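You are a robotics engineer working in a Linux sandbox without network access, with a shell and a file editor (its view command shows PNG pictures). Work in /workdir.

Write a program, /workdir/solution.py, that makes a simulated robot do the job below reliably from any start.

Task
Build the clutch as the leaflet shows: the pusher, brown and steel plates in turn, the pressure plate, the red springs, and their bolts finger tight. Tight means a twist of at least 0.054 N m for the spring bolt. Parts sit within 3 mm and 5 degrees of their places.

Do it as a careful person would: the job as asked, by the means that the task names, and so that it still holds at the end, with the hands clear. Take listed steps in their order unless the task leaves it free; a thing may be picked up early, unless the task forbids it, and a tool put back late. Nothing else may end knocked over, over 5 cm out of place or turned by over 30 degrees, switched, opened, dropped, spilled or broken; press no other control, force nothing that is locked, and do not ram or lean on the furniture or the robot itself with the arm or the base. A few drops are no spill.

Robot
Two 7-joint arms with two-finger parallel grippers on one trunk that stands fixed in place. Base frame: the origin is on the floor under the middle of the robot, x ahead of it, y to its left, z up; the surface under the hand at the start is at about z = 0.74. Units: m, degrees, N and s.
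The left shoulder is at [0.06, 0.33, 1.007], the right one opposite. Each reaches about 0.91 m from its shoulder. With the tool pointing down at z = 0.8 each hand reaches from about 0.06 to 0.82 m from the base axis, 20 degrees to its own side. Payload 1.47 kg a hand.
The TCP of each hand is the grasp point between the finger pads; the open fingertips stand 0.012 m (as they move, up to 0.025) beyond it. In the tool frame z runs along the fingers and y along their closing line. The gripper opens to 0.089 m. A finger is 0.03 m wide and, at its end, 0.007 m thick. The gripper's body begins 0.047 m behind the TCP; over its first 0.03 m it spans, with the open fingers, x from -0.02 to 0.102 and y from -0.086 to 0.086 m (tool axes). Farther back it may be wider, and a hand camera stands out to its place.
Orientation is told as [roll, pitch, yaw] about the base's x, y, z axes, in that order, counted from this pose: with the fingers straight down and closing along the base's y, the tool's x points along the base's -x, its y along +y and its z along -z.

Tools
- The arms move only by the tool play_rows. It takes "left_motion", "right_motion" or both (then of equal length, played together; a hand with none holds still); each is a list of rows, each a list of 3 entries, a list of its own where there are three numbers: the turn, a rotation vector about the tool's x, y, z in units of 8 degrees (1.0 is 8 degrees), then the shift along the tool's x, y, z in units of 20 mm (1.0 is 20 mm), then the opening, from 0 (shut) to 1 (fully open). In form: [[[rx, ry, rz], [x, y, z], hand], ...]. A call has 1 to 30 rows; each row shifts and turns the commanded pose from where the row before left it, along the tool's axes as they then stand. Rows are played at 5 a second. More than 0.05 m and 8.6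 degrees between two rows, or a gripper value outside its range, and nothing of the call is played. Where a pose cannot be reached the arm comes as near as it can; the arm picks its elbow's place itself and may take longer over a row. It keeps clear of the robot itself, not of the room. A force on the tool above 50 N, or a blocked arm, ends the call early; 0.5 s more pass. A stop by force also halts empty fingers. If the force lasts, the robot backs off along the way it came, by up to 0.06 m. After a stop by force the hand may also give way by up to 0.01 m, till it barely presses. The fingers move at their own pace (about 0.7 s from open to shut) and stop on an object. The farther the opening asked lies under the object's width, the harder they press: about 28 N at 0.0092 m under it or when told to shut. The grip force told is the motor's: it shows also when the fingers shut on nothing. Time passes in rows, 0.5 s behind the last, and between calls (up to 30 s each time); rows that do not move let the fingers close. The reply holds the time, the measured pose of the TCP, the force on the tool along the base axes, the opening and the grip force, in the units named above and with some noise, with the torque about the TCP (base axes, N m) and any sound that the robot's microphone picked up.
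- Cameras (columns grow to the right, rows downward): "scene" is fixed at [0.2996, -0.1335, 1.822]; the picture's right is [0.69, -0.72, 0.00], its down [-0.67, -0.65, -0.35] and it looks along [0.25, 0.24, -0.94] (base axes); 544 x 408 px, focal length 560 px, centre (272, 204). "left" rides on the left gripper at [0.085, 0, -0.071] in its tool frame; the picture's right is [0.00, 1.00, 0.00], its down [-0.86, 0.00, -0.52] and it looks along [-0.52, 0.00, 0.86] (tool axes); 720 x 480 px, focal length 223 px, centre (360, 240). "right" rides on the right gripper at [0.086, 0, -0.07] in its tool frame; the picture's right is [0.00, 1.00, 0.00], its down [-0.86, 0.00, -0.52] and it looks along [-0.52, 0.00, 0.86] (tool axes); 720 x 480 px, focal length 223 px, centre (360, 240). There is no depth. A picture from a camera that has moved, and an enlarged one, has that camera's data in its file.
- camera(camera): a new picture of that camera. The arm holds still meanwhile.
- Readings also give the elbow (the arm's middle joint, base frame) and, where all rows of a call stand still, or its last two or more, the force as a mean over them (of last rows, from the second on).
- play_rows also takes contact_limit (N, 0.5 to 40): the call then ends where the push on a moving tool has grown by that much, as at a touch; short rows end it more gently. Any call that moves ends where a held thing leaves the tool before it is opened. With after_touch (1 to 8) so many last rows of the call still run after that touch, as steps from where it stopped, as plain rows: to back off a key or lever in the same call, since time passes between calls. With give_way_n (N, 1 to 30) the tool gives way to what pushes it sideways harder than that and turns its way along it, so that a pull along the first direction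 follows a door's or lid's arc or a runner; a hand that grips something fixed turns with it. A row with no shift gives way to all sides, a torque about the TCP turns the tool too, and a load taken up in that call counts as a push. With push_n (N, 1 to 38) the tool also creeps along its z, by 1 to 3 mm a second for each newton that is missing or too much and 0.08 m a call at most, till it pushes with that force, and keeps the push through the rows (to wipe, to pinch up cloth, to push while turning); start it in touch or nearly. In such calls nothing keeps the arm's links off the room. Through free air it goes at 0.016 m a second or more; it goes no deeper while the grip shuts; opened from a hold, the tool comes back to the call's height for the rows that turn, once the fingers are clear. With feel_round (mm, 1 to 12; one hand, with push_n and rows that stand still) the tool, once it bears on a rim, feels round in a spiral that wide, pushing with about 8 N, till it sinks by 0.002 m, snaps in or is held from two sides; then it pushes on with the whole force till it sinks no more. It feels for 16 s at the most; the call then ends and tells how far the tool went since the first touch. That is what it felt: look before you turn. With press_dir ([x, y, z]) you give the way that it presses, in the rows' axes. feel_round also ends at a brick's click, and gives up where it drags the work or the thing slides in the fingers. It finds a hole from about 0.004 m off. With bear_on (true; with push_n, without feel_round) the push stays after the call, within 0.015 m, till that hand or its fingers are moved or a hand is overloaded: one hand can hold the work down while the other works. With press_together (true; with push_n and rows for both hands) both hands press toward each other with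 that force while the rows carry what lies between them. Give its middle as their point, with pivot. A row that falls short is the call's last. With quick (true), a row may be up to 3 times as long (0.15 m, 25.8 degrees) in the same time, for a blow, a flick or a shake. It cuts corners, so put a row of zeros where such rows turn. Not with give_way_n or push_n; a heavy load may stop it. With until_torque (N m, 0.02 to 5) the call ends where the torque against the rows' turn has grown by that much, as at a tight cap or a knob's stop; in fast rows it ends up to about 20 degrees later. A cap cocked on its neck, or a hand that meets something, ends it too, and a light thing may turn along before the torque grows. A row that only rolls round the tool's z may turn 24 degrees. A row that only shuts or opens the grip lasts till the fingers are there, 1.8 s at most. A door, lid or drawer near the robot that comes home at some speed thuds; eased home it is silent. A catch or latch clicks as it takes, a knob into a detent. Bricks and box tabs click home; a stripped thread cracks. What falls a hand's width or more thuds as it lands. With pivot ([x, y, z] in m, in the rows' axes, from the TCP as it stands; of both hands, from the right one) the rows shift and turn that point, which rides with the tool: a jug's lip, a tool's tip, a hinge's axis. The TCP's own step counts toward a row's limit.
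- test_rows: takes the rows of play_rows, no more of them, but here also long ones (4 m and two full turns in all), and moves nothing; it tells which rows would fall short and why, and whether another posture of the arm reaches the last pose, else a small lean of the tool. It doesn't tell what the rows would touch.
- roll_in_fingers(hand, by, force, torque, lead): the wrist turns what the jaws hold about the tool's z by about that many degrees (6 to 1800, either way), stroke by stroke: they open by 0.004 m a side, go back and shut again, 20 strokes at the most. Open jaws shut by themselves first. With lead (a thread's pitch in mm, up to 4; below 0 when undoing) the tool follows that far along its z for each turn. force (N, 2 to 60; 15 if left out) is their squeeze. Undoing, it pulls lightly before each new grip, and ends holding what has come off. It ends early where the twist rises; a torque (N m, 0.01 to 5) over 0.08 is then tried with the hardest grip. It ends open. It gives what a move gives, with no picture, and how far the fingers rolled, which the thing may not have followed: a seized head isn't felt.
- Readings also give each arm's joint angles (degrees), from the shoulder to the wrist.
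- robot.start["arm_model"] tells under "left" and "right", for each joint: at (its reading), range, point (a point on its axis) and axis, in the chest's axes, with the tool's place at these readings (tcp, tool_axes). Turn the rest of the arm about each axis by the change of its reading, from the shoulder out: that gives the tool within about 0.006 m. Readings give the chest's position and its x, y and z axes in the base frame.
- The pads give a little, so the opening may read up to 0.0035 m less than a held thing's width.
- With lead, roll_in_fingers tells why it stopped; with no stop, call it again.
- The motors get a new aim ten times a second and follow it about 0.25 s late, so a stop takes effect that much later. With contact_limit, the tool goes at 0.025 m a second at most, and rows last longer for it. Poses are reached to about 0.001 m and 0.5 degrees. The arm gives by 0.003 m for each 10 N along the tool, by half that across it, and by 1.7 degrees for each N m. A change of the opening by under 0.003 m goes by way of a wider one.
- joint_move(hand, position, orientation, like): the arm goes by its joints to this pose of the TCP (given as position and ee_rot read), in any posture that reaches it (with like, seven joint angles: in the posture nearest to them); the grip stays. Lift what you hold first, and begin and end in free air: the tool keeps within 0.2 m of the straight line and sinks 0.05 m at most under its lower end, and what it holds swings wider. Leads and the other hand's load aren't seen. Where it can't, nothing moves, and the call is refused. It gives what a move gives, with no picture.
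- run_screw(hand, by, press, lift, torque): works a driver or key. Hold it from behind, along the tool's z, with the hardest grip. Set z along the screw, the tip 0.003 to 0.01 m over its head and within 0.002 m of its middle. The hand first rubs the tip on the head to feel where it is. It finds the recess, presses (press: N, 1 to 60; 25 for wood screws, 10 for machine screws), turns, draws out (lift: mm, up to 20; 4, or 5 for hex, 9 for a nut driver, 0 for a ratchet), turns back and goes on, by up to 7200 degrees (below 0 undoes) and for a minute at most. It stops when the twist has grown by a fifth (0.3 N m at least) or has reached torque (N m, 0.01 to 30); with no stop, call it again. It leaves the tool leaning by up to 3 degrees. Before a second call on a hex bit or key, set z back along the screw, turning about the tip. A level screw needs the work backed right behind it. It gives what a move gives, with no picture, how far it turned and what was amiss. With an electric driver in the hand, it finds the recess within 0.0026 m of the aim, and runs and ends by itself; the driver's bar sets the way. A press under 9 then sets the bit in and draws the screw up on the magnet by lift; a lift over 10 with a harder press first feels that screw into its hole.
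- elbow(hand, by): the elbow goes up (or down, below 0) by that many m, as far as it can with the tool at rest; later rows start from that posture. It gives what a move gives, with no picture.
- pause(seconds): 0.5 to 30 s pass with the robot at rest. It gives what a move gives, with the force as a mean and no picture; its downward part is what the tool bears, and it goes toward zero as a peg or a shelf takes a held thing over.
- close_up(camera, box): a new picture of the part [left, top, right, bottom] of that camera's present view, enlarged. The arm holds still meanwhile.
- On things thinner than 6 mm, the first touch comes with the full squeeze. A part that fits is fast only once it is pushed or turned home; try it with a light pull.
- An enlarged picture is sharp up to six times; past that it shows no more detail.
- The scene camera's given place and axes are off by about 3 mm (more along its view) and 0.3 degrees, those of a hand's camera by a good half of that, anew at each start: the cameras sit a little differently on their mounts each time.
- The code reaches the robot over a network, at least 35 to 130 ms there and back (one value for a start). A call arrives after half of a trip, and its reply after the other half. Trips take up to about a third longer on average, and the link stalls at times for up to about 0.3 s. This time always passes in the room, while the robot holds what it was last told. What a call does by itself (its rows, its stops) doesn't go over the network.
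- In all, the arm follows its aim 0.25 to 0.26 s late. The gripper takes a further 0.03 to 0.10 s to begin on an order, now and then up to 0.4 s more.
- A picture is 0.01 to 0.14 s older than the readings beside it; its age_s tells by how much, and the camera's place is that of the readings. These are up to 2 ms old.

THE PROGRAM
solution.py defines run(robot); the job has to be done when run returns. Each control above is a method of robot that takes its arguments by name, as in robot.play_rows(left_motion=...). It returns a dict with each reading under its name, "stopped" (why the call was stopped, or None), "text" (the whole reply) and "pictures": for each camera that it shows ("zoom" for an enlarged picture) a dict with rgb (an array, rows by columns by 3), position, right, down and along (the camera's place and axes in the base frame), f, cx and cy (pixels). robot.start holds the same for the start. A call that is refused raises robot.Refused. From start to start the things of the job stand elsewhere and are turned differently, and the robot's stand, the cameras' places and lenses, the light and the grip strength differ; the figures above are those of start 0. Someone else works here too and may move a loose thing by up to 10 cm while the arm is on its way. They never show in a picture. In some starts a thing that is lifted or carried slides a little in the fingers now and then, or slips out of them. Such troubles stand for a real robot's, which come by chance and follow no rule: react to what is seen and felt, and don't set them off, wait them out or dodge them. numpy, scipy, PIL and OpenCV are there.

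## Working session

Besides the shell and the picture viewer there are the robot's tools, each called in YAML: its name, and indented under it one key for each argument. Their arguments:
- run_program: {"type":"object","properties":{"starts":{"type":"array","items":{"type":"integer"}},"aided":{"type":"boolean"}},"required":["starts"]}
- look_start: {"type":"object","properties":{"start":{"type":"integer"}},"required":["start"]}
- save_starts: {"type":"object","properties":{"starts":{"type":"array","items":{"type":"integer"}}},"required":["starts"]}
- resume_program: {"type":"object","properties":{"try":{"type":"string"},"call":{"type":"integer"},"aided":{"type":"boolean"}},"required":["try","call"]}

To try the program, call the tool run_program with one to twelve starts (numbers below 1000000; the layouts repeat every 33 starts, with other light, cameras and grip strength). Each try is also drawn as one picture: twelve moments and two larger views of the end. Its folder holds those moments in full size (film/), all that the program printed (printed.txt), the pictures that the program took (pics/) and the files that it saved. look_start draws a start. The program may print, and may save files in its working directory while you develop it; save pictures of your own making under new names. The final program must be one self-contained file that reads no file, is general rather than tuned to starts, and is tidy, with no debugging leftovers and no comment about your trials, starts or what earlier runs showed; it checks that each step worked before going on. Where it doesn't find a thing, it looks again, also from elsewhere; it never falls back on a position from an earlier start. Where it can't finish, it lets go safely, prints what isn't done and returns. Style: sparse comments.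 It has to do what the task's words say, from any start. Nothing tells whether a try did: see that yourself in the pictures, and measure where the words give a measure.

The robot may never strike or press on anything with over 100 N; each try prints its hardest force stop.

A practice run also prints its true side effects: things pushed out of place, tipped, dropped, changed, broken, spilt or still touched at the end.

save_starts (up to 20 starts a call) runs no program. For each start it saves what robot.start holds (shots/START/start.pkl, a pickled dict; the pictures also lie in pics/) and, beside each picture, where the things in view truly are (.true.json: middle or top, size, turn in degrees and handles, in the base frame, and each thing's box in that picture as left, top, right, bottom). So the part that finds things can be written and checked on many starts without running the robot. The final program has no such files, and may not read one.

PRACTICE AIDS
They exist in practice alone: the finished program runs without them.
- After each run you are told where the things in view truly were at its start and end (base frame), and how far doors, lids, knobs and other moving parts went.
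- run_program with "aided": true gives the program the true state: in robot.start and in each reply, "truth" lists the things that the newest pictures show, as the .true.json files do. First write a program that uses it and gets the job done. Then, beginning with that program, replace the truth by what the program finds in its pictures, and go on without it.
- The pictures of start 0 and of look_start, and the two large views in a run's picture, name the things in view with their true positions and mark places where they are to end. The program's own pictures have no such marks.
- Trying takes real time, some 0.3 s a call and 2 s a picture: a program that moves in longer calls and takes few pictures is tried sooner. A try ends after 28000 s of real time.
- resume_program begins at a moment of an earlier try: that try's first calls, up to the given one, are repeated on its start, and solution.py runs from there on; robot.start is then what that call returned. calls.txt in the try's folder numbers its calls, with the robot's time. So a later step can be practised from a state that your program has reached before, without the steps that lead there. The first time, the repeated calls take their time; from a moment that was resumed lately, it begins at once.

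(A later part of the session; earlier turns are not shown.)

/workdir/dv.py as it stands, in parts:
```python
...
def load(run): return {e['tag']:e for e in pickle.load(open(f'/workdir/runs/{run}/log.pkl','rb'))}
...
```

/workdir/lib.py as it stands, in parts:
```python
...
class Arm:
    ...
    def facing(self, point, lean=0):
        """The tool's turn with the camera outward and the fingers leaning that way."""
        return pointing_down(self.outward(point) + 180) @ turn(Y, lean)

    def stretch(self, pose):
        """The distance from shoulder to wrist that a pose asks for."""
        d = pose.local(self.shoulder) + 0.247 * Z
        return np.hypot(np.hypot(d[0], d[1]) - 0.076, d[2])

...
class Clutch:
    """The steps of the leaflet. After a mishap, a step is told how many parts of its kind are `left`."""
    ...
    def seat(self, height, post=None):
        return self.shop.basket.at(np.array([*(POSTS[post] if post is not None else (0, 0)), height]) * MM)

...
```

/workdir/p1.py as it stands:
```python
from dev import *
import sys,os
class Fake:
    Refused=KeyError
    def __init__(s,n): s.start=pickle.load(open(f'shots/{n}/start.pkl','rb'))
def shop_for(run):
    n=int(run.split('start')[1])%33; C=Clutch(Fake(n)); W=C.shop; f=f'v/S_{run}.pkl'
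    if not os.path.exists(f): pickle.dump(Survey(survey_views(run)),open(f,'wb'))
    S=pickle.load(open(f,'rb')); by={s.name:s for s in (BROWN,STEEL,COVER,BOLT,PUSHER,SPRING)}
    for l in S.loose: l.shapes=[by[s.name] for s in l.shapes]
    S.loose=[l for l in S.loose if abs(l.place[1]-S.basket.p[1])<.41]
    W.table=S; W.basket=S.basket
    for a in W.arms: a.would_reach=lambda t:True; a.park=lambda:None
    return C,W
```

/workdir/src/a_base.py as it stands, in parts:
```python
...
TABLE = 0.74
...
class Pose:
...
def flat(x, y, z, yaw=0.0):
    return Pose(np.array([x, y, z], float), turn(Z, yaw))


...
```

run_program:
  starts: [761,764,767,770,776,779,780,782,785,788,790,791]

```text
start 761: the program ran to its end; ended at 3689 s after 1448 calls; force stops 0; side effects: none; picture: runs/037_start761/film.png
truly, at the start (base frame, m): clutch basket middle [0.485, 0.114, 0.788], turned -84.0 degrees; friction plate middle [0.472, 0.5, 0.761], turned -118.0 degrees; friction plate middle [0.407, 0.376, 0.761], turned -109.0 degrees; friction plate middle [0.596, 0.435, 0.761], turned -132.0 degrees; friction plate middle [0.531, 0.311, 0.761], turned -113.0 degrees; steel plate middle [0.523, -0.075, 0.761], turned -83.0 degrees; steel plate middle [0.523, -0.215, 0.761], turned -94.0 degrees; steel plate middle [0.663, -0.075, 0.761], turned -78.0 degrees; pressure plate middle [0.663, -0.215, 0.771], turned -80.0 degrees; clutch pusher middle [0.757, -0.152, 0.751], turned -18.0 degrees; clutch spring middle [0.598, 0.14, 0.761], turned -155.0 degrees; clutch spring middle [0.633, 0.13, 0.761], turned 100.0 degrees; clutch spring middle [0.73, 0.247, 0.753], turned 75.0 degrees; clutch spring middle [0.752, 0.025, 0.753], turned -140.0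 degrees; spring bolt middle [0.587, 0.037, 0.75], turned -115.0 degrees; spring bolt middle [0.753, 0.122, 0.752], turned 37.0 degrees
truly, at the end (base frame, m): clutch basket middle [0.485, 0.114, 0.788], turned -84.0 degrees; friction plate middle [0.485, 0.115, 0.799], turned -174.0 degrees; friction plate middle [0.484, 0.114, 0.79], turned -174.0 degrees; friction plate middle [0.485, 0.114, 0.794], turned 97.0 degrees; friction plate middle [0.484, 0.113, 0.785], turned -174.0 degrees; steel plate middle [0.485, 0.114, 0.788], turned 5.0 degrees; steel plate middle [0.485, 0.114, 0.796], turned -173.0 degrees; steel plate middle [0.485, 0.114, 0.792], turned -83.0 degrees; pressure plate middle [0.485, 0.115, 0.812], turned -84.0 degrees; clutch pusher middle [0.485, 0.114, 0.796], turned 81.0 degrees; clutch spring middle [0.466, 0.131, 0.823], turned -144.0 degrees; clutch spring middle [0.469, 0.094, 0.823], turned 50.0 degrees; clutch spring middle [0.505, 0.098, 0.823], turned 35.0 degrees; clutch spring middle [0.5, 0.133, 0.823], turned -145.0 degrees; spring bolt middle [0.465, 0.13, 0.835], turned -155.0 degrees; spring bolt middle [0.501, 0.134, 0.835], turned 26.0 degrees
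Trouble with the pusher: the pusher does not go into its place
Trouble with the bolt: the bolt does not get tight
The clutch is built.

start 764: the program ran to its end; ended at 2160 s after 1079 calls; force stops 0; side effects: none; picture: runs/037_start764/film.png
truly, at the start (base frame, m): clutch basket middle [0.528, 0.06, 0.788], turned -90.0 degrees; friction plate middle [0.512, 0.439, 0.761], turned -94.0 degrees; friction plate middle [0.502, 0.299, 0.761], turned -85.0 degrees; friction plate middle [0.652, 0.429, 0.761], turned -108.0 degrees; friction plate middle [0.642, 0.289, 0.761], turned -89.0 degrees; steel plate middle [0.523, -0.125, 0.761], turned -83.0 degrees; steel plate middle [0.523, -0.265, 0.761], turned -94.0 degrees; steel plate middle [0.663, -0.125, 0.761], turned -78.0 degrees; pressure plate middle [0.663, -0.265, 0.771], turned -80.0 degrees; clutch pusher middle [0.626, 0.121, 0.751], turned 113.0 degrees; clutch spring middle [0.663, 0.097, 0.761], turned -151.0 degrees; clutch spring middle [0.334, 0.059, 0.753], turned 158.0 degrees; clutch spring middle [0.751, 0.16, 0.753], turned -86.0 degrees; clutch spring middle [0.654, -0.015, 0.761], turned 57.0 degrees; spring bolt middle [0.43, 0.12, 0.752], turned -19.0 degrees; spring bolt middle [0.77, 0.065, 0.752], turned 16.0 degrees
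truly, at the end (base frame, m): clutch basket middle [0.528, 0.061, 0.788], turned -90.0 degrees; friction plate middle [0.528, 0.06, 0.794], turned -180.0 degrees; friction plate middle [0.527, 0.061, 0.785], turned 0.0 degrees; friction plate middle [0.528, 0.06, 0.799], turned 180.0 degrees; friction plate middle [0.527, 0.061, 0.79], turned 0.0 degrees; steel plate middle [0.528, 0.061, 0.788], turned 2.0 degrees; steel plate middle [0.527, 0.06, 0.796], turned -180.0 degrees; steel plate middle [0.528, 0.06, 0.792], turned -91.0 degrees; pressure plate middle [0.528, 0.061, 0.812], turned 0.0 degrees; clutch pusher middle [0.528, 0.06, 0.796], turned 165.0 degrees; clutch spring middle [0.509, 0.078, 0.823], turned -168.0 degrees; clutch spring middle [0.545, 0.043, 0.823], turned 173.0 degrees; clutch spring middle [0.546, 0.079, 0.823], turned -144.0 degrees; clutch spring middle [0.51, 0.043, 0.823], turned 73.0 degrees; spring bolt middle [0.51, 0.079, 0.835], turned -40.0 degrees; spring bolt middle [0.51, 0.043, 0.835], turned -55.0 degrees
Trouble with the bolt: the bolt is no longer where it was
The clutch is built.

start 767: the program ran to its end; ended at 1888 s after 950 calls; force stops 0; side effects: none; picture: runs/037_start767/film.png
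truly, at the start (base frame, m): clutch basket middle [0.528, 0.01, 0.788], turned -90.0 degrees; friction plate middle [0.49, 0.367, 0.761], turned -88.0 degrees; friction plate middle [0.496, 0.228, 0.761], turned -79.0 degrees; friction plate middle [0.63, 0.374, 0.761], turned -102.0 degrees; friction plate middle [0.636, 0.234, 0.761], turned -83.0 degrees; steel plate middle [0.498, -0.191, 0.761], turned -79.0 degrees; steel plate middle [0.506, -0.331, 0.761], turned -90.0 degrees; steel plate middle [0.637, -0.183, 0.761], turned -74.0 degrees; pressure plate middle [0.646, -0.322, 0.771], turned -76.0 degrees; clutch pusher middle [0.678, 0.093, 0.758], turned -61.0 degrees; clutch spring middle [0.417, 0.002, 0.753], turned -136.0 degrees; clutch spring middle [0.623, -0.079, 0.753], turned -71.0 degrees; clutch spring middle [0.404, 0.069, 0.753], turned -144.0 degrees; clutch spring middle [0.69, -0.058, 0.761], turned 3.0 degrees; spring bolt middle [0.684, 0.001, 0.76], turned 58.0 degrees; spring bolt middle [0.637, -0.017, 0.76], turned -132.0 degrees
truly, at the end (base frame, m): clutch basket middle [0.528, 0.01, 0.788], turned -90.0 degrees; friction plate middle [0.527, 0.01, 0.794], turned 180.0 degrees; friction plate middle [0.527, 0.01, 0.785], turned 0.0 degrees; friction plate middle [0.527, 0.01, 0.799], turned -180.0 degrees; friction plate middle [0.528, 0.01, 0.79], turned 0.0 degrees; steel plate middle [0.528, 0.01, 0.788], turned -1.0 degrees; steel plate middle [0.528, 0.01, 0.796], turned 0.0 degrees; steel plate middle [0.528, 0.011, 0.792], turned -91.0 degrees; pressure plate middle [0.528, 0.01, 0.812], turned 0.0 degrees; clutch pusher middle [0.528, 0.01, 0.796], turned -117.0 degrees; clutch spring middle [0.51, 0.028,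 0.823], turned -122.0 degrees; clutch spring middle [0.51, -0.008, 0.823], turned -79.0 degrees; clutch spring middle [0.545, -0.008, 0.823], turned -167.0 degrees; clutch spring middle [0.545, 0.028, 0.823], turned 36.0 degrees; spring bolt middle [0.546, -0.008, 0.835], turned 20.0 degrees; spring bolt middle [0.51, 0.028, 0.835], turned -160.0 degrees
The clutch is built.

start 770: the program ran to its end; ended at 2239 s after 1109 calls; force stops 0; side effects: none; picture: runs/037_start770/film.png
truly, at the start (base frame, m): clutch basket middle [0.503, 0.05, 0.788], turned -82.0 degrees; friction plate middle [0.444, 0.395, 0.761], turned -78.0 degrees; friction plate middle [0.473, 0.258, 0.761], turned -69.0 degrees; friction plate middle [0.581, 0.424, 0.761], turned -92.0 degrees; friction plate middle [0.61, 0.287, 0.761], turned -73.0 degrees; steel plate middle [0.452, -0.131, 0.761], turned -83.0 degrees; steel plate middle [0.451, -0.271, 0.761], turned -94.0 degrees; steel plate middle [0.592, -0.131, 0.761], turned -78.0 degrees; pressure plate middle [0.591, -0.271, 0.771], turned -80.0 degrees; clutch pusher middle [0.664, 0.092, 0.758], turned 20.0 degrees; clutch spring middle [0.732, 0.063, 0.753], turned -97.0 degrees; clutch spring middle [0.609, -0.024, 0.748], turned -58.0 degrees; clutch spring middle [0.674, -0.031, 0.753], turned -27.0 degrees; clutch spring middle [0.654, 0.148, 0.761], turned -72.0 degrees; spring bolt middle [0.697, 0.133, 0.764], turned 95.0 degrees; spring bolt middle [0.753, 0.119, 0.752], turned 18.0 degrees
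truly, at the end (base frame, m): clutch basket middle [0.503, 0.05, 0.788], turned -82.0 degrees; friction plate middle [0.503, 0.05, 0.794], turned 7.0 degrees; friction plate middle [0.503, 0.05, 0.785], turned 8.0 degrees; friction plate middle [0.503, 0.05, 0.799], turned -173.0 degrees; friction plate middle [0.502, 0.05, 0.79], turned 7.0 degrees; steel plate middle [0.503, 0.05, 0.788], turned 8.0 degrees; steel plate middle [0.503, 0.05, 0.796], turned -173.0 degrees; steel plate middle [0.503, 0.05, 0.792], turned 9.0 degrees; pressure plate middle [0.502, 0.05, 0.812], turned 7.0 degrees; clutch pusher middle [0.502, 0.05, 0.796], turned -62.0 degrees; clutch spring middle [0.518, 0.071, 0.823], turned -136.0 degrees; clutch spring middle [0.482, 0.066, 0.823], turned -112.0 degrees; clutch spring middle [0.523, 0.035, 0.823], turned -28.0 degrees; clutch spring middle [0.487, 0.031, 0.823], turned -90.0 degrees; spring bolt middle [0.487, 0.03, 0.835], turned 87.0 degrees; spring bolt middle [0.518, 0.07, 0.835], turned -3.0 degrees
Trouble with the brown plate: the brown plate left the left hand
The clutch is built.

start 776: the program ran to its end; ended at 2250 s after 1191 calls; force stops 0; side effects: none; picture: runs/037_start776/film.png
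truly, at the start (base frame, m): clutch basket middle [0.535, 0.066, 0.788], turned -88.0 degrees; friction plate middle [0.548, 0.416, 0.761], turned -90.0 degrees; friction plate middle [0.549, 0.276, 0.761], turned -81.0 degrees; friction plate middle [0.688, 0.417, 0.761], turned -104.0 degrees; friction plate middle [0.689, 0.277, 0.761], turned -85.0 degrees; steel plate middle [0.519, -0.128, 0.761], turned -88.0 degrees; steel plate middle [0.507, -0.268, 0.761], turned -99.0 degrees; steel plate middle [0.658, -0.14, 0.761], turned -83.0 degrees; pressure plate middle [0.647, -0.28, 0.771], turned -85.0 degrees; clutch pusher middle [0.757, -0.069, 0.751], turned 13.0 degrees; clutch spring middle [0.639, -0.023, 0.761], turned 30.0 degrees; clutch spring middle [0.68, 0.14, 0.761], turned -147.0 degrees; clutch spring middle [0.758, 0.166, 0.753], turned 3.0 degrees; clutch spring middle [0.439, 0.176, 0.753], turned 164.0 degrees; spring bolt middle [0.663, 0.104, 0.76], turned -102.0 degrees; spring bolt middle [0.716, 0.081, 0.764], turned 90.0 degrees
truly, at the end (base frame, m): clutch basket middle [0.534, 0.066, 0.788], turned -88.0 degrees; friction plate middle [0.535, 0.066, 0.799], turned -178.0 degrees; friction plate middle [0.534, 0.065, 0.785], turned 2.0 degrees; friction plate middle [0.534, 0.065, 0.794], turned -43.0 degrees; friction plate middle [0.534, 0.066, 0.79], turned 2.0 degrees; steel plate middle [0.534, 0.066, 0.788], turned 0.0 degrees; steel plate middle [0.534, 0.066, 0.796], turned -87.0 degrees; steel plate middle [0.534, 0.066, 0.792], turned -89.0 degrees; pressure plate middle [0.535, 0.065, 0.812], turned 2.0 degrees; clutch spring middle [0.516, 0.083, 0.823], turned 45.0 degrees; clutch spring middle [0.553, 0.048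, 0.823], turned 175.0 degrees; clutch spring middle [0.552, 0.084, 0.823], turned -3.0 degrees; clutch spring middle [0.518, 0.047, 0.823], turned 148.0 degrees; spring bolt middle [0.516, 0.083, 0.835], turned -129.0 degrees; spring bolt middle [0.553, 0.048, 0.835], turned 82.0 degrees; spring bolt middle [0.517, 0.047, 0.835], turned 21.0 degrees
Trouble with the brown plate: the brown plate left the left hand
Trouble with the brown plate: the brown plate left the left hand
Trouble with the bolt: the bolt is no longer where it was
The clutch is built.

start 779: the program ran to its end; ended at 2052 s after 1034 calls; force stops 0; side effects: none; picture: runs/037_start779/film.png
truly, at the start (base frame, m): clutch basket middle [0.508, 0.01, 0.788], turned -98.0 degrees; friction plate middle [0.436, 0.352, 0.761], turned -92.0 degrees; friction plate middle [0.432, 0.212, 0.761], turned -83.0 degrees; friction plate middle [0.576, 0.348, 0.761], turned -106.0 degrees; friction plate middle [0.572, 0.208, 0.761], turned -87.0 degrees; steel plate middle [0.523, -0.175, 0.761], turned -83.0 degrees; steel plate middle [0.523, -0.315, 0.761], turned -94.0 degrees; steel plate middle [0.663, -0.175, 0.761], turned -78.0 degrees; pressure plate middle [0.663, -0.315, 0.771], turned -80.0 degrees; clutch pusher middle [0.428, -0.175, 0.751], turned -17.0 degrees; clutch spring middle [0.621, -0.078, 0.748], turned -3.0 degrees; clutch spring middle [0.71, -0.083, 0.753], turned 21.0 degrees; clutch spring middle [0.661, 0.011, 0.761], turned 86.0 degrees; clutch spring middle [0.735, 0.068, 0.753], turned 67.0 degrees; spring bolt middle [0.752, -0.006, 0.752], turned 106.0 degrees; spring bolt middle [0.757, 0.215, 0.752], turned -14.0 degrees
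truly, at the end (base frame, m): clutch basket middle [0.508, 0.01, 0.788], turned -98.0 degrees; friction plate middle [0.507, 0.01, 0.799], turned 172.0 degrees; friction plate middle [0.508, 0.01, 0.79], turned -99.0 degrees; friction plate middle [0.507, 0.009, 0.794], turned 172.0 degrees; friction plate middle [0.507, 0.009, 0.785], turned -8.0 degrees; steel plate middle [0.507, 0.009, 0.788], turned -8.0 degrees; steel plate middle [0.508, 0.009, 0.796], turned 173.0 degrees; steel plate middle [0.507, 0.01, 0.792], turned -98.0 degrees; pressure plate middle [0.508, 0.01, 0.812], turned -9.0 degrees; clutch pusher middle [0.508, 0.01, 0.796], turned -38.0 degrees; clutch spring middle [0.493, 0.03, 0.823], turned -135.0 degrees; clutch spring middle [0.523, -0.01, 0.823], turned -35.0 degrees; clutch spring middle [0.488, -0.006, 0.823], turned 67.0 degrees; clutch spring middle [0.529, 0.024, 0.823], turned 39.0 degrees; spring bolt middle [0.492, 0.03, 0.835], turned 101.0 degrees; spring bolt middle [0.528, 0.025, 0.835], turned -94.0 degrees
The clutch is built.

start 780: the program ran to its end; ended at 2265 s after 1020 calls; force stops 0; side effects: none; picture: runs/037_start780/film.png
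truly, at the start (base frame, m): clutch basket middle [0.52, -0.068, 0.788], turned 0.0 degrees; friction plate middle [0.523, 0.285, 0.761], turned -90.0 degrees; friction plate middle [0.523, 0.145, 0.761], turned -81.0 degrees; friction plate middle [0.663, 0.285, 0.761], turned -104.0 degrees; friction plate middle [0.663, 0.145, 0.761], turned -85.0 degrees; steel plate middle [0.503, -0.229, 0.761], turned -86.0 degrees; steel plate middle [0.495, -0.369, 0.761], turned -97.0 degrees; steel plate middle [0.643, -0.238, 0.761], turned -81.0 degrees; pressure plate middle [0.635, -0.377, 0.771], turned -83.0 degrees; clutch pusher middle [0.768, -0.062, 0.75], turned 16.0 degrees; clutch spring middle [0.356, 0.165, 0.753], turned -174.0 degrees; clutch spring middle [0.669, -0.032, 0.761], turned 91.0 degrees; clutch spring middle [0.382, -0.056, 0.753], turned 15.0 degrees; clutch spring middle [0.353, 0.049, 0.753], turned -145.0 degrees; spring bolt middle [0.764, 0.253, 0.752], turned 141.0 degrees; spring bolt middle [0.755, 0.181, 0.752], turned 94.0 degrees
truly, at the end (base frame, m): clutch basket middle [0.52, -0.068, 0.788], turned 0.0 degrees; friction plate middle [0.52, -0.068, 0.794], turned -91.0 degrees; friction plate middle [0.52, -0.067, 0.785], turned 180.0 degrees; friction plate middle [0.52, -0.068, 0.799], turned 90.0 degrees; friction plate middle [0.52, -0.067, 0.79], turned -90.0 degrees; steel plate middle [0.52, -0.067, 0.788], turned 180.0 degrees; steel plate middle [0.52, -0.068, 0.796], turned -1.0 degrees; steel plate middle [0.519, -0.068, 0.792], turned -90.0 degrees; pressure plate middle [0.52, -0.067, 0.812], turned 0.0 degrees; clutch pusher middle [0.519, -0.068, 0.796], turned -49.0 degrees; clutch spring middle [0.538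, -0.086, 0.823], turned 145.0 degrees; clutch spring middle [0.501, -0.049, 0.823], turned 90.0 degrees; clutch spring middle [0.538, -0.05, 0.823], turned 0.0 degrees; clutch spring middle [0.503, -0.086, 0.823], turned -174.0 degrees; spring bolt middle [0.538, -0.086, 0.835], turned 95.0 degrees; spring bolt middle [0.502, -0.086, 0.835], turned 1.0 degrees
The clutch is built.

start 782: the program ran to its end; ended at 2162 s after 1094 calls; force stops 0; side effects: none; picture: runs/037_start782/film.png
truly, at the start (base frame, m): clutch basket middle [0.534, 0.066, 0.788], turned -88.0 degrees; friction plate middle [0.498, 0.445, 0.761], turned -105.0 degrees; friction plate middle [0.461, 0.31, 0.761], turned -96.0 degrees; friction plate middle [0.633, 0.408, 0.761], turned -119.0 degrees; friction plate middle [0.596, 0.273, 0.761], turned -100.0 degrees; steel plate middle [0.487, -0.139, 0.761], turned -80.0 degrees; steel plate middle [0.494, -0.278, 0.761], turned -91.0 degrees; steel plate middle [0.627, -0.131, 0.761], turned -75.0 degrees; pressure plate middle [0.634, -0.271, 0.771], turned -77.0 degrees; clutch pusher middle [0.758, 0.218, 0.751], turned 33.0 degrees; clutch spring middle [0.74, 0.266, 0.753], turned -89.0 degrees; clutch spring middle [0.692, -0.034, 0.753], turned -84.0 degrees; clutch spring middle [0.751, -0.023, 0.753], turned 144.0 degrees; clutch spring middle [0.426, 0.067, 0.753], turned 66.0 degrees; spring bolt middle [0.638, 0.141, 0.76], turned 160.0 degrees; spring bolt middle [0.745, 0.122, 0.752], turned -47.0 degrees
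truly, at the end (base frame, m): clutch basket middle [0.534, 0.066, 0.788], turned -88.0 degrees; friction plate middle [0.534, 0.067, 0.799], turned -178.0 degrees; friction plate middle [0.533, 0.067, 0.79], turned -178.0 degrees; friction plate middle [0.534, 0.066, 0.794], turned 92.0 degrees; friction plate middle [0.534, 0.067, 0.785], turned -178.0 degrees; steel plate middle [0.534, 0.066, 0.788], turned 2.0 degrees; steel plate middle [0.534, 0.066, 0.796], turned -179.0 degrees; steel plate middle [0.533, 0.066, 0.792], turned -87.0 degrees; pressure plate middle [0.534, 0.067, 0.812], turned 2.0 degrees; clutch pusher middle [0.534, 0.066, 0.796], turned 19.0 degrees; clutch spring middle [0.551, 0.085, 0.823], turned -88.0 degrees; clutch spring middle [0.516, 0.048, 0.823], turned -75.0 degrees; clutch spring middle [0.553, 0.048, 0.823], turned -161.0 degrees; clutch spring middle [0.515, 0.083, 0.823], turned 39.0 degrees; spring bolt middle [0.515, 0.084, 0.835], turned 142.0 degrees; spring bolt middle [0.516, 0.048, 0.835], turned -98.0 degrees
Trouble with the brown plate: the brown plate left the left hand
The clutch is built.

start 785: the program ran to its end; ended at 1918 s after 993 calls; force stops 0; side effects: none; picture: runs/037_start785/film.png
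truly, at the start (base frame, m): clutch basket middle [0.528, -0.04, 0.788], turned -90.0 degrees; friction plate middle [0.414, 0.299, 0.761], turned -89.0 degrees; friction plate middle [0.418, 0.159, 0.761], turned -80.0 degrees; friction plate middle [0.554, 0.302, 0.761], turned -103.0 degrees; friction plate middle [0.557, 0.162, 0.761], turned -84.0 degrees; steel plate middle [0.523, -0.225, 0.761], turned -83.0 degrees; steel plate middle [0.523, -0.365, 0.761], turned -94.0 degrees; steel plate middle [0.663, -0.225, 0.761], turned -78.0 degrees; pressure plate middle [0.663, -0.365, 0.771], turned -80.0 degrees; clutch pusher middle [0.425, -0.124, 0.751], turned 142.0 degrees; clutch spring middle [0.752, -0.029, 0.753], turned -150.0 degrees; clutch spring middle [0.752, -0.106, 0.753], turned -178.0 degrees; clutch spring middle [0.714, 0.108, 0.753], turned 171.0 degrees; clutch spring middle [0.411, -0.028, 0.753], turned -73.0 degrees; spring bolt middle [0.628, 0.017, 0.752], turned -93.0 degrees; spring bolt middle [0.754, 0.098, 0.752], turned 92.0 degrees
truly, at the end (base frame, m): clutch basket middle [0.528, -0.04, 0.788], turned -90.0 degrees; friction plate middle [0.528, -0.04, 0.799], turned 179.0 degrees; friction plate middle [0.527, -0.039, 0.79], turned -180.0 degrees; friction plate middle [0.528, -0.04, 0.794], turned -90.0 degrees; friction plate middle [0.528, -0.04, 0.785], turned 0.0 degrees; steel plate middle [0.527, -0.04, 0.788], turned -90.0 degrees; steel plate middle [0.528, -0.04, 0.796], turned -1.0 degrees; steel plate middle [0.528, -0.04, 0.792], turned -90.0 degrees; pressure plate middle [0.528, -0.04, 0.812], turned 0.0 degrees; clutch pusher middle [0.528, -0.039, 0.796], turned 109.0 degrees; clutch spring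 middle [0.511, -0.058, 0.823], turned -121.0 degrees; clutch spring middle [0.545, -0.058, 0.823], turned -146.0 degrees; clutch spring middle [0.545, -0.021, 0.823], turned 161.0 degrees; clutch spring middle [0.509, -0.022, 0.823], turned -80.0 degrees; spring bolt middle [0.51, -0.022, 0.835], turned -116.0 degrees; spring bolt middle [0.51, -0.058, 0.835], turned 34.0 degrees
The clutch is built.

start 788: the program ran to its end; ended at 1672 s after 1134 calls; force stops 0; side effects: none; picture: runs/037_start788/film.png
truly, at the start (base frame, m): clutch basket middle [0.582, 0.121, 0.788], turned -92.0 degrees; friction plate middle [0.467, 0.482, 0.761], turned -103.0 degrees; friction plate middle [0.435, 0.346, 0.761], turned -94.0 degrees; friction plate middle [0.603, 0.449, 0.761], turned -117.0 degrees; friction plate middle [0.571, 0.313, 0.761], turned -98.0 degrees; steel plate middle [0.558, -0.074, 0.761], turned -88.0 degrees; steel plate middle [0.546, -0.213, 0.761], turned -99.0 degrees; steel plate middle [0.697, -0.086, 0.761], turned -83.0 degrees; pressure plate middle [0.685, -0.225, 0.771], turned -85.0 degrees; clutch pusher middle [0.686, 0.041, 0.758], turned -62.0 degrees; clutch spring middle [0.808, -0.072, 0.753], turned -110.0 degrees; clutch spring middle [0.708, 0.086, 0.761], turned 137.0 degrees; clutch spring middle [0.441, 0.118, 0.753], turned 122.0 degrees; clutch spring middle [0.457, 0.189, 0.753], turned 80.0 degrees; spring bolt middle [0.766, 0.172, 0.764], turned 90.0 degrees; spring bolt middle [0.808, 0.142, 0.752], turned -5.0 degrees
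truly, at the end (base frame, m): clutch basket middle [0.582, 0.121, 0.788], turned -92.0 degrees; friction plate middle [0.583, 0.12, 0.799], turned 178.0 degrees; friction plate middle [0.582, 0.121, 0.79], turned 177.0 degrees; friction plate middle [0.582, 0.12, 0.794], turned 178.0 degrees; friction plate middle [0.582, 0.121, 0.785], turned 178.0 degrees; steel plate middle [0.582, 0.12, 0.788], turned -2.0 degrees; steel plate middle [0.581, 0.121, 0.797], turned -91.0 degrees; steel plate middle [0.582, 0.121, 0.792], turned -92.0 degrees; pressure plate middle [0.686, -0.225, 0.771], turned -126.0 degrees; clutch pusher middle [0.583, 0.121, 0.796], turned 2.0 degrees; clutch spring middle [0.808, -0.072, 0.753], turned -110.0 degrees; clutch spring middle [0.708, 0.086, 0.761], turned 137.0 degrees; clutch spring middle [0.441, 0.118, 0.753], turned 122.0 degrees; clutch spring middle [0.457, 0.189, 0.753], turned 80.0 degrees; spring bolt middle [0.766, 0.172, 0.764], turned 90.0 degrees; spring bolt middle [0.808, 0.142, 0.752], turned -5.0 degrees
Trouble with the pressure plate: the pressure plate has turned in the fingers
Trouble with the pressure plate: the pressure plate has turned in the fingers
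Trouble with the pressure plate: the pressure plate has turned in the fingers
Trouble with the pressure plate: the pressure plate has turned in the fingers
Trouble with the pressure plate: the pressure plate has turned in the fingers
Trouble with the pressure plate: the pressure plate has turned in the fingers
Trouble with the pressure plate: the pressure plate has turned in the fingers
Trouble with the pressure plate: the pressure plate has turned in the fingers
Trouble with the pressure plate: the pressure plate has turned in the fingers
Trouble with the pressure plate: the pressure plate has turned in the fingers
Trouble with the pressure plate: the pressure plate has turned in the fingers
Trouble with the pressure plate: the pressure plate has turned in the fingers
Not done: pressure plate, spring, spring, spring, spring, bolt, bolt, bolt, bolt

start 790: the program ran to its end; ended at 2183 s after 1146 calls; force stops 0; side effects: none; picture: runs/037_start790/film.png
truly, at the start (base frame, m): clutch basket middle [0.528, 0.06, 0.788], turned -90.0 degrees; friction plate middle [0.523, 0.385, 0.761], turned -90.0 degrees; friction plate middle [0.523, 0.245, 0.761], turned -81.0 degrees; friction plate middle [0.663, 0.385, 0.761], turned -104.0 degrees; friction plate middle [0.663, 0.245, 0.761], turned -85.0 degrees; steel plate middle [0.519, -0.135, 0.761], turned -83.0 degrees; steel plate middle [0.521, -0.275, 0.761], turned -94.0 degrees; steel plate middle [0.659, -0.133, 0.761], turned -78.0 degrees; pressure plate middle [0.661, -0.273, 0.771], turned -80.0 degrees; clutch pusher middle [0.755, 0.096, 0.747], turned 3.0 degrees; clutch spring middle [0.78, 0.302, 0.753], turned -12.0 degrees; clutch spring middle [0.787, -0.184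, 0.753], turned 53.0 degrees; clutch spring middle [0.671, 0.052, 0.761], turned 85.0 degrees; clutch spring middle [0.642, 0.012, 0.761], turned -49.0 degrees; spring bolt middle [0.659, 0.112, 0.76], turned -22.0 degrees; spring bolt middle [0.426, 0.156, 0.752], turned 12.0 degrees
truly, at the end (base frame, m): clutch basket middle [0.528, 0.06, 0.788], turned -90.0 degrees; friction plate middle [0.528, 0.06, 0.794], turned 179.0 degrees; friction plate middle [0.528, 0.06, 0.785], turned 0.0 degrees; friction plate middle [0.528, 0.06, 0.799], turned -180.0 degrees; friction plate middle [0.528, 0.06, 0.79], turned -1.0 degrees; steel plate middle [0.527, 0.06, 0.788], turned -1.0 degrees; steel plate middle [0.528, 0.06, 0.796], turned -180.0 degrees; steel plate middle [0.528, 0.06, 0.792], turned -90.0 degrees; pressure plate middle [0.528, 0.061, 0.812], turned 0.0 degrees; clutch pusher middle [0.528, 0.06, 0.796], turned 76.0 degrees; clutch spring middle [0.546, 0.042, 0.823], turned -53.0 degrees; clutch spring middle [0.546, 0.079, 0.823], turned 109.0 degrees; clutch spring middle [0.51, 0.042, 0.823], turned 88.0 degrees; clutch spring middle [0.51, 0.078, 0.823], turned -50.0 degrees; spring bolt middle [0.546, 0.042, 0.835], turned -40.0 degrees; spring bolt middle [0.51, 0.078, 0.835], turned 20.0 degrees
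The clutch is built.

start 791: the program ran to its end; ended at 1951 s after 995 calls; force stops 0; side effects: none; picture: runs/037_start791/film.png
truly, at the start (base frame, m): clutch basket middle [0.444, 0.055, 0.788], turned -87.0 degrees; friction plate middle [0.495, 0.436, 0.761], turned -90.0 degrees; friction plate middle [0.495, 0.296, 0.761], turned -81.0 degrees; friction plate middle [0.635, 0.436, 0.761], turned -104.0 degrees; friction plate middle [0.635, 0.296, 0.761], turned -85.0 degrees; steel plate middle [0.523, -0.125, 0.761], turned -83.0 degrees; steel plate middle [0.523, -0.265, 0.761], turned -94.0 degrees; steel plate middle [0.663, -0.125, 0.761], turned -78.0 degrees; pressure plate middle [0.663, -0.265, 0.771], turned -80.0 degrees; clutch pusher middle [0.659, -0.017, 0.758], turned -177.0 degrees; clutch spring middle [0.599, 0.084, 0.753], turned -180.0 degrees; clutch spring middle [0.758, -0.188, 0.753], turned -167.0 degrees; clutch spring middle [0.707, 0.153, 0.753], turned 68.0 degrees; clutch spring middle [0.638, 0.137, 0.761], turned 136.0 degrees; spring bolt middle [0.61, -0.012, 0.752], turned 76.0 degrees; spring bolt middle [0.604, 0.145, 0.752], turned 93.0 degrees
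truly, at the end (base frame, m): clutch basket middle [0.443, 0.055, 0.788], turned -87.0 degrees; friction plate middle [0.444, 0.056, 0.794], turned -177.0 degrees; friction plate middle [0.443, 0.055, 0.785], turned 3.0 degrees; friction plate middle [0.443, 0.055, 0.799], turned 93.0 degrees; friction plate middle [0.443, 0.056, 0.79], turned 3.0 degrees; steel plate middle [0.443, 0.056, 0.788], turned 2.0 degrees; steel plate middle [0.444, 0.055, 0.796], turned -176.0 degrees; steel plate middle [0.443, 0.056, 0.792], turned -87.0 degrees; pressure plate middle [0.444, 0.055, 0.812], turned 3.0 degrees; clutch spring middle [0.424, 0.072, 0.823], turned 169.0 degrees; clutch spring middle [0.461, 0.074, 0.823], turned -138.0 degrees; clutch spring middle [0.462, 0.038, 0.823], turned 128.0 degrees; clutch spring middle [0.426, 0.037, 0.823], turned 121.0 degrees; spring bolt middle [0.424, 0.072, 0.835], turned 98.0 degrees; spring bolt middle [0.462, 0.038, 0.835], turned 82.0 degrees; spring bolt middle [0.426, 0.036, 0.835], turned -143.0 degrees
The clutch is built.
```

```bash
cd /workdir; ls runs/037_start788; ls runs/037_start788/pics | wc -l; ls runs/037_start788/pics | sed -n '230,262p' | tr '\n' ' '; cat runs/037_start788/pics/$(ls runs/037_start788/pics | grep json | tail -1); echo; grep -n close_up runs/037_start788/calls.txt | sed -n '105,135p' | tr '\n' ';'
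```

```text
calls.txt
film
film.png
pics
printed.txt
solution.py
542
309_zoom.png 326_zoom.json 326_zoom.png 331_zoom.json 331_zoom.png 333_zoom.json 333_zoom.png 335_zoom.json 335_zoom.png 338_zoom.json 338_zoom.png 351_zoom.json 351_zoom.png 353_zoom.json 353_zoom.png 354_zoom.json 354_zoom.png 369_zoom.json 369_zoom.png 373_zoom.json 373_zoom.png 375_zoom.json 375_zoom.png 377_zoom.json 377_zoom.png 380_zoom.json 380_zoom.png 394_zoom.json 394_zoom.png 396_zoom.json 396_zoom.png 397_zoom.json 397_zoom.png {"position": [0.7698, -0.2126, 0.8918], "right": [0.164, -0.9864, -0.0036], "down": [-0.8497, -0.1432, 0.5076], "along": [-0.5012, -0.0802, -0.8616], "f": 437.1, "cx": 363.0, "cy": 188.1, "age_s": 0.032}
469:469 647.5 s close_up;471:471 649.8 s close_up;473:473 651.8 s close_up;475:475 658.6 s close_up;477:477 660.7 s close_up;479:479 663.2 s close_up;481:481 670.8 s close_up;483:483 673.0 s close_up;485:485 675.1 s close_up;488:488 681.8 s close_up;499:499 690.7 s close_up;517:517 712.5 s close_up;519:519 715.3 s close_up;521:521 718.2 s close_up;525:525 726.3 s close_up;527:527 729.1 s close_up;529:529 732.0 s close_up;532:532 744.6 s close_up;536:536 752.9 s close_up;538:538 755.1 s close_up;540:540 757.4 s close_up;542:542 763.3 s close_up;544:544 765.6 s close_up;546:546 767.9 s close_up;549:549 773.4 s close_up;559:559 781.5 s close_up;578:578 805.7 s close_up;580:580 808.6 s close_up;582:582 811.5 s close_up;586:586 819.6 s close_up;588:588 822.4 s close_up;
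```

View /workdir/runs/037_start788/film.png

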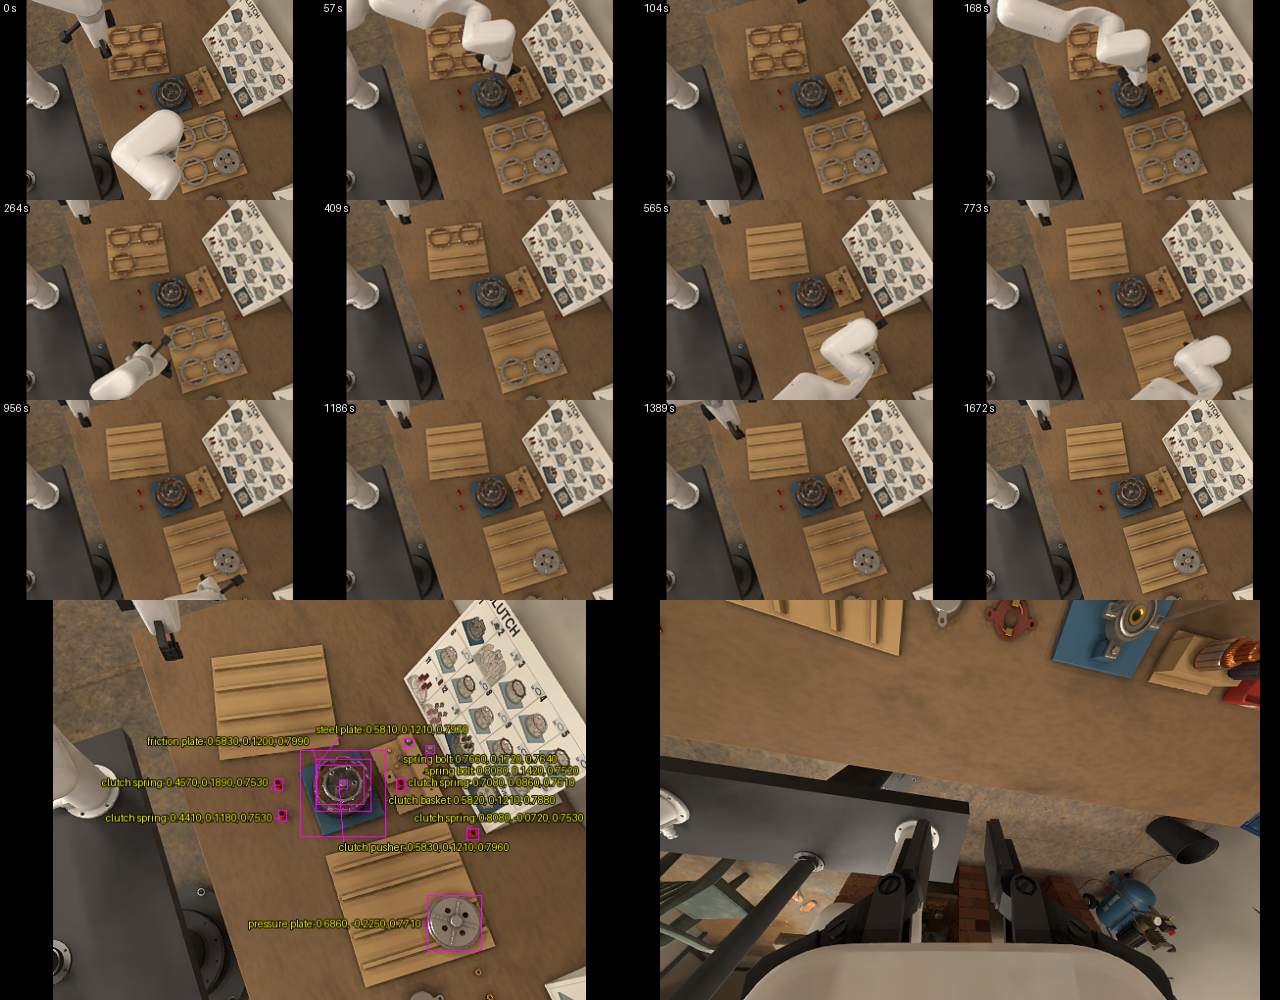

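```bash
cd /workdir; cat > t2.py <<'E'
from p1 import *
import json
C=Clutch(Fake(29)); W=C.shop; W.basket=flat(.582,.121,TABLE,88); a=W.arms[1]
for h in (96,106,141,156):
    print(h, round(a.stretch(Pose(C.seat(h)+.039*Z,a.facing(C.seat(h)))),4))
for n in range(33):
    f=[x for x in os.listdir(f'shots/{n}/pics') if x.endswith('scene.true.json')][0]; T=json.load(open(f'shots/{n}/pics/{f}')); T=T if isinstance(T,list) else T.get('things',T)
    if n==0: print(T[0])
    break
E
python3 t2.py; awk '/roll_in/{printf "%s:%.0f ", $1, $2-p} {p=$2}' runs/037_start761/calls.txt; echo; awk '$2>100 && $2<620 && /close_up|joint/{printf "%s:%s ", $1,$2}' runs/037_start761/calls.txt | cut -c1-1200
```

```text
96 0.6245
106 0.6265
141 0.6344
156 0.6383
{'name': 'clutch basket', 'centre': [0.465, 0.119, 0.788], 'size': [0.164, 0.144, 0.096], 'yaw': 180.0, 'tilt': 0, 'foot_top_z': [0.74, 0.836], 'box': [182, 202, 291, 309]}
930:59 938:59 949:69 961:11 972:11 1033:59 1043:59 1052:62 1064:11 1077:11 1157:59 1165:59 1172:66 1180:70 1194:60 1202:64 1215:61 1225:74 1233:68 1242:57 1249:64 1261:61 1290:73 1300:61 1312:68 1320:63 1329:59 1341:44 1400:59 1410:59 1422:67 1435:11 1443:11 
51:101.6 53:104.5 55:107.6 56:110.3 58:113.7 60:116.6 62:119.7 64:125.0 66:134.8 68:137.9 70:140.2 72:142.5 74:149.9 76:152.2 78:154.5 80:162.3 82:164.6 84:166.9 86:174.0 88:176.3 90:178.6 92:189.1 94:194.0 96:196.3 98:198.6 101:208.2 114:226.6 115:226.7 130:245.7 134:253.1 135:253.2 149:270.6 153:280.1 154:280.2 155:280.4 156:280.5 178:300.6 179:300.7 180:300.9 181:301.0 183:306.8 187:315.6 188:315.7 204:334.6 208:342.2 209:342.2 219:356.5 223:366.1 224:366.2 225:366.4 226:366.4 253:395.3 269:417.1 271:418.8 273:421.7 275:424.8 276:426.8 278:429.9 280:432.8 282:435.7 284:440.8 286:449.6 288:452.4 290:454.7 292:457.0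 294:465.8 296:467.9 298:470.0 300:483.0 303:488.4 319:508.2 320:508.3 321:508.4 322:508.6 350:538.0 352:540.8 354:546.1 356:549.0 358:551.5 360:553.6 363:560.3 373:568.5 375:574.1 376:574.2 394:592.0 396:596.4 398:600.7 400:603.0 402:605.3 404:612.2 407:617.8 
```

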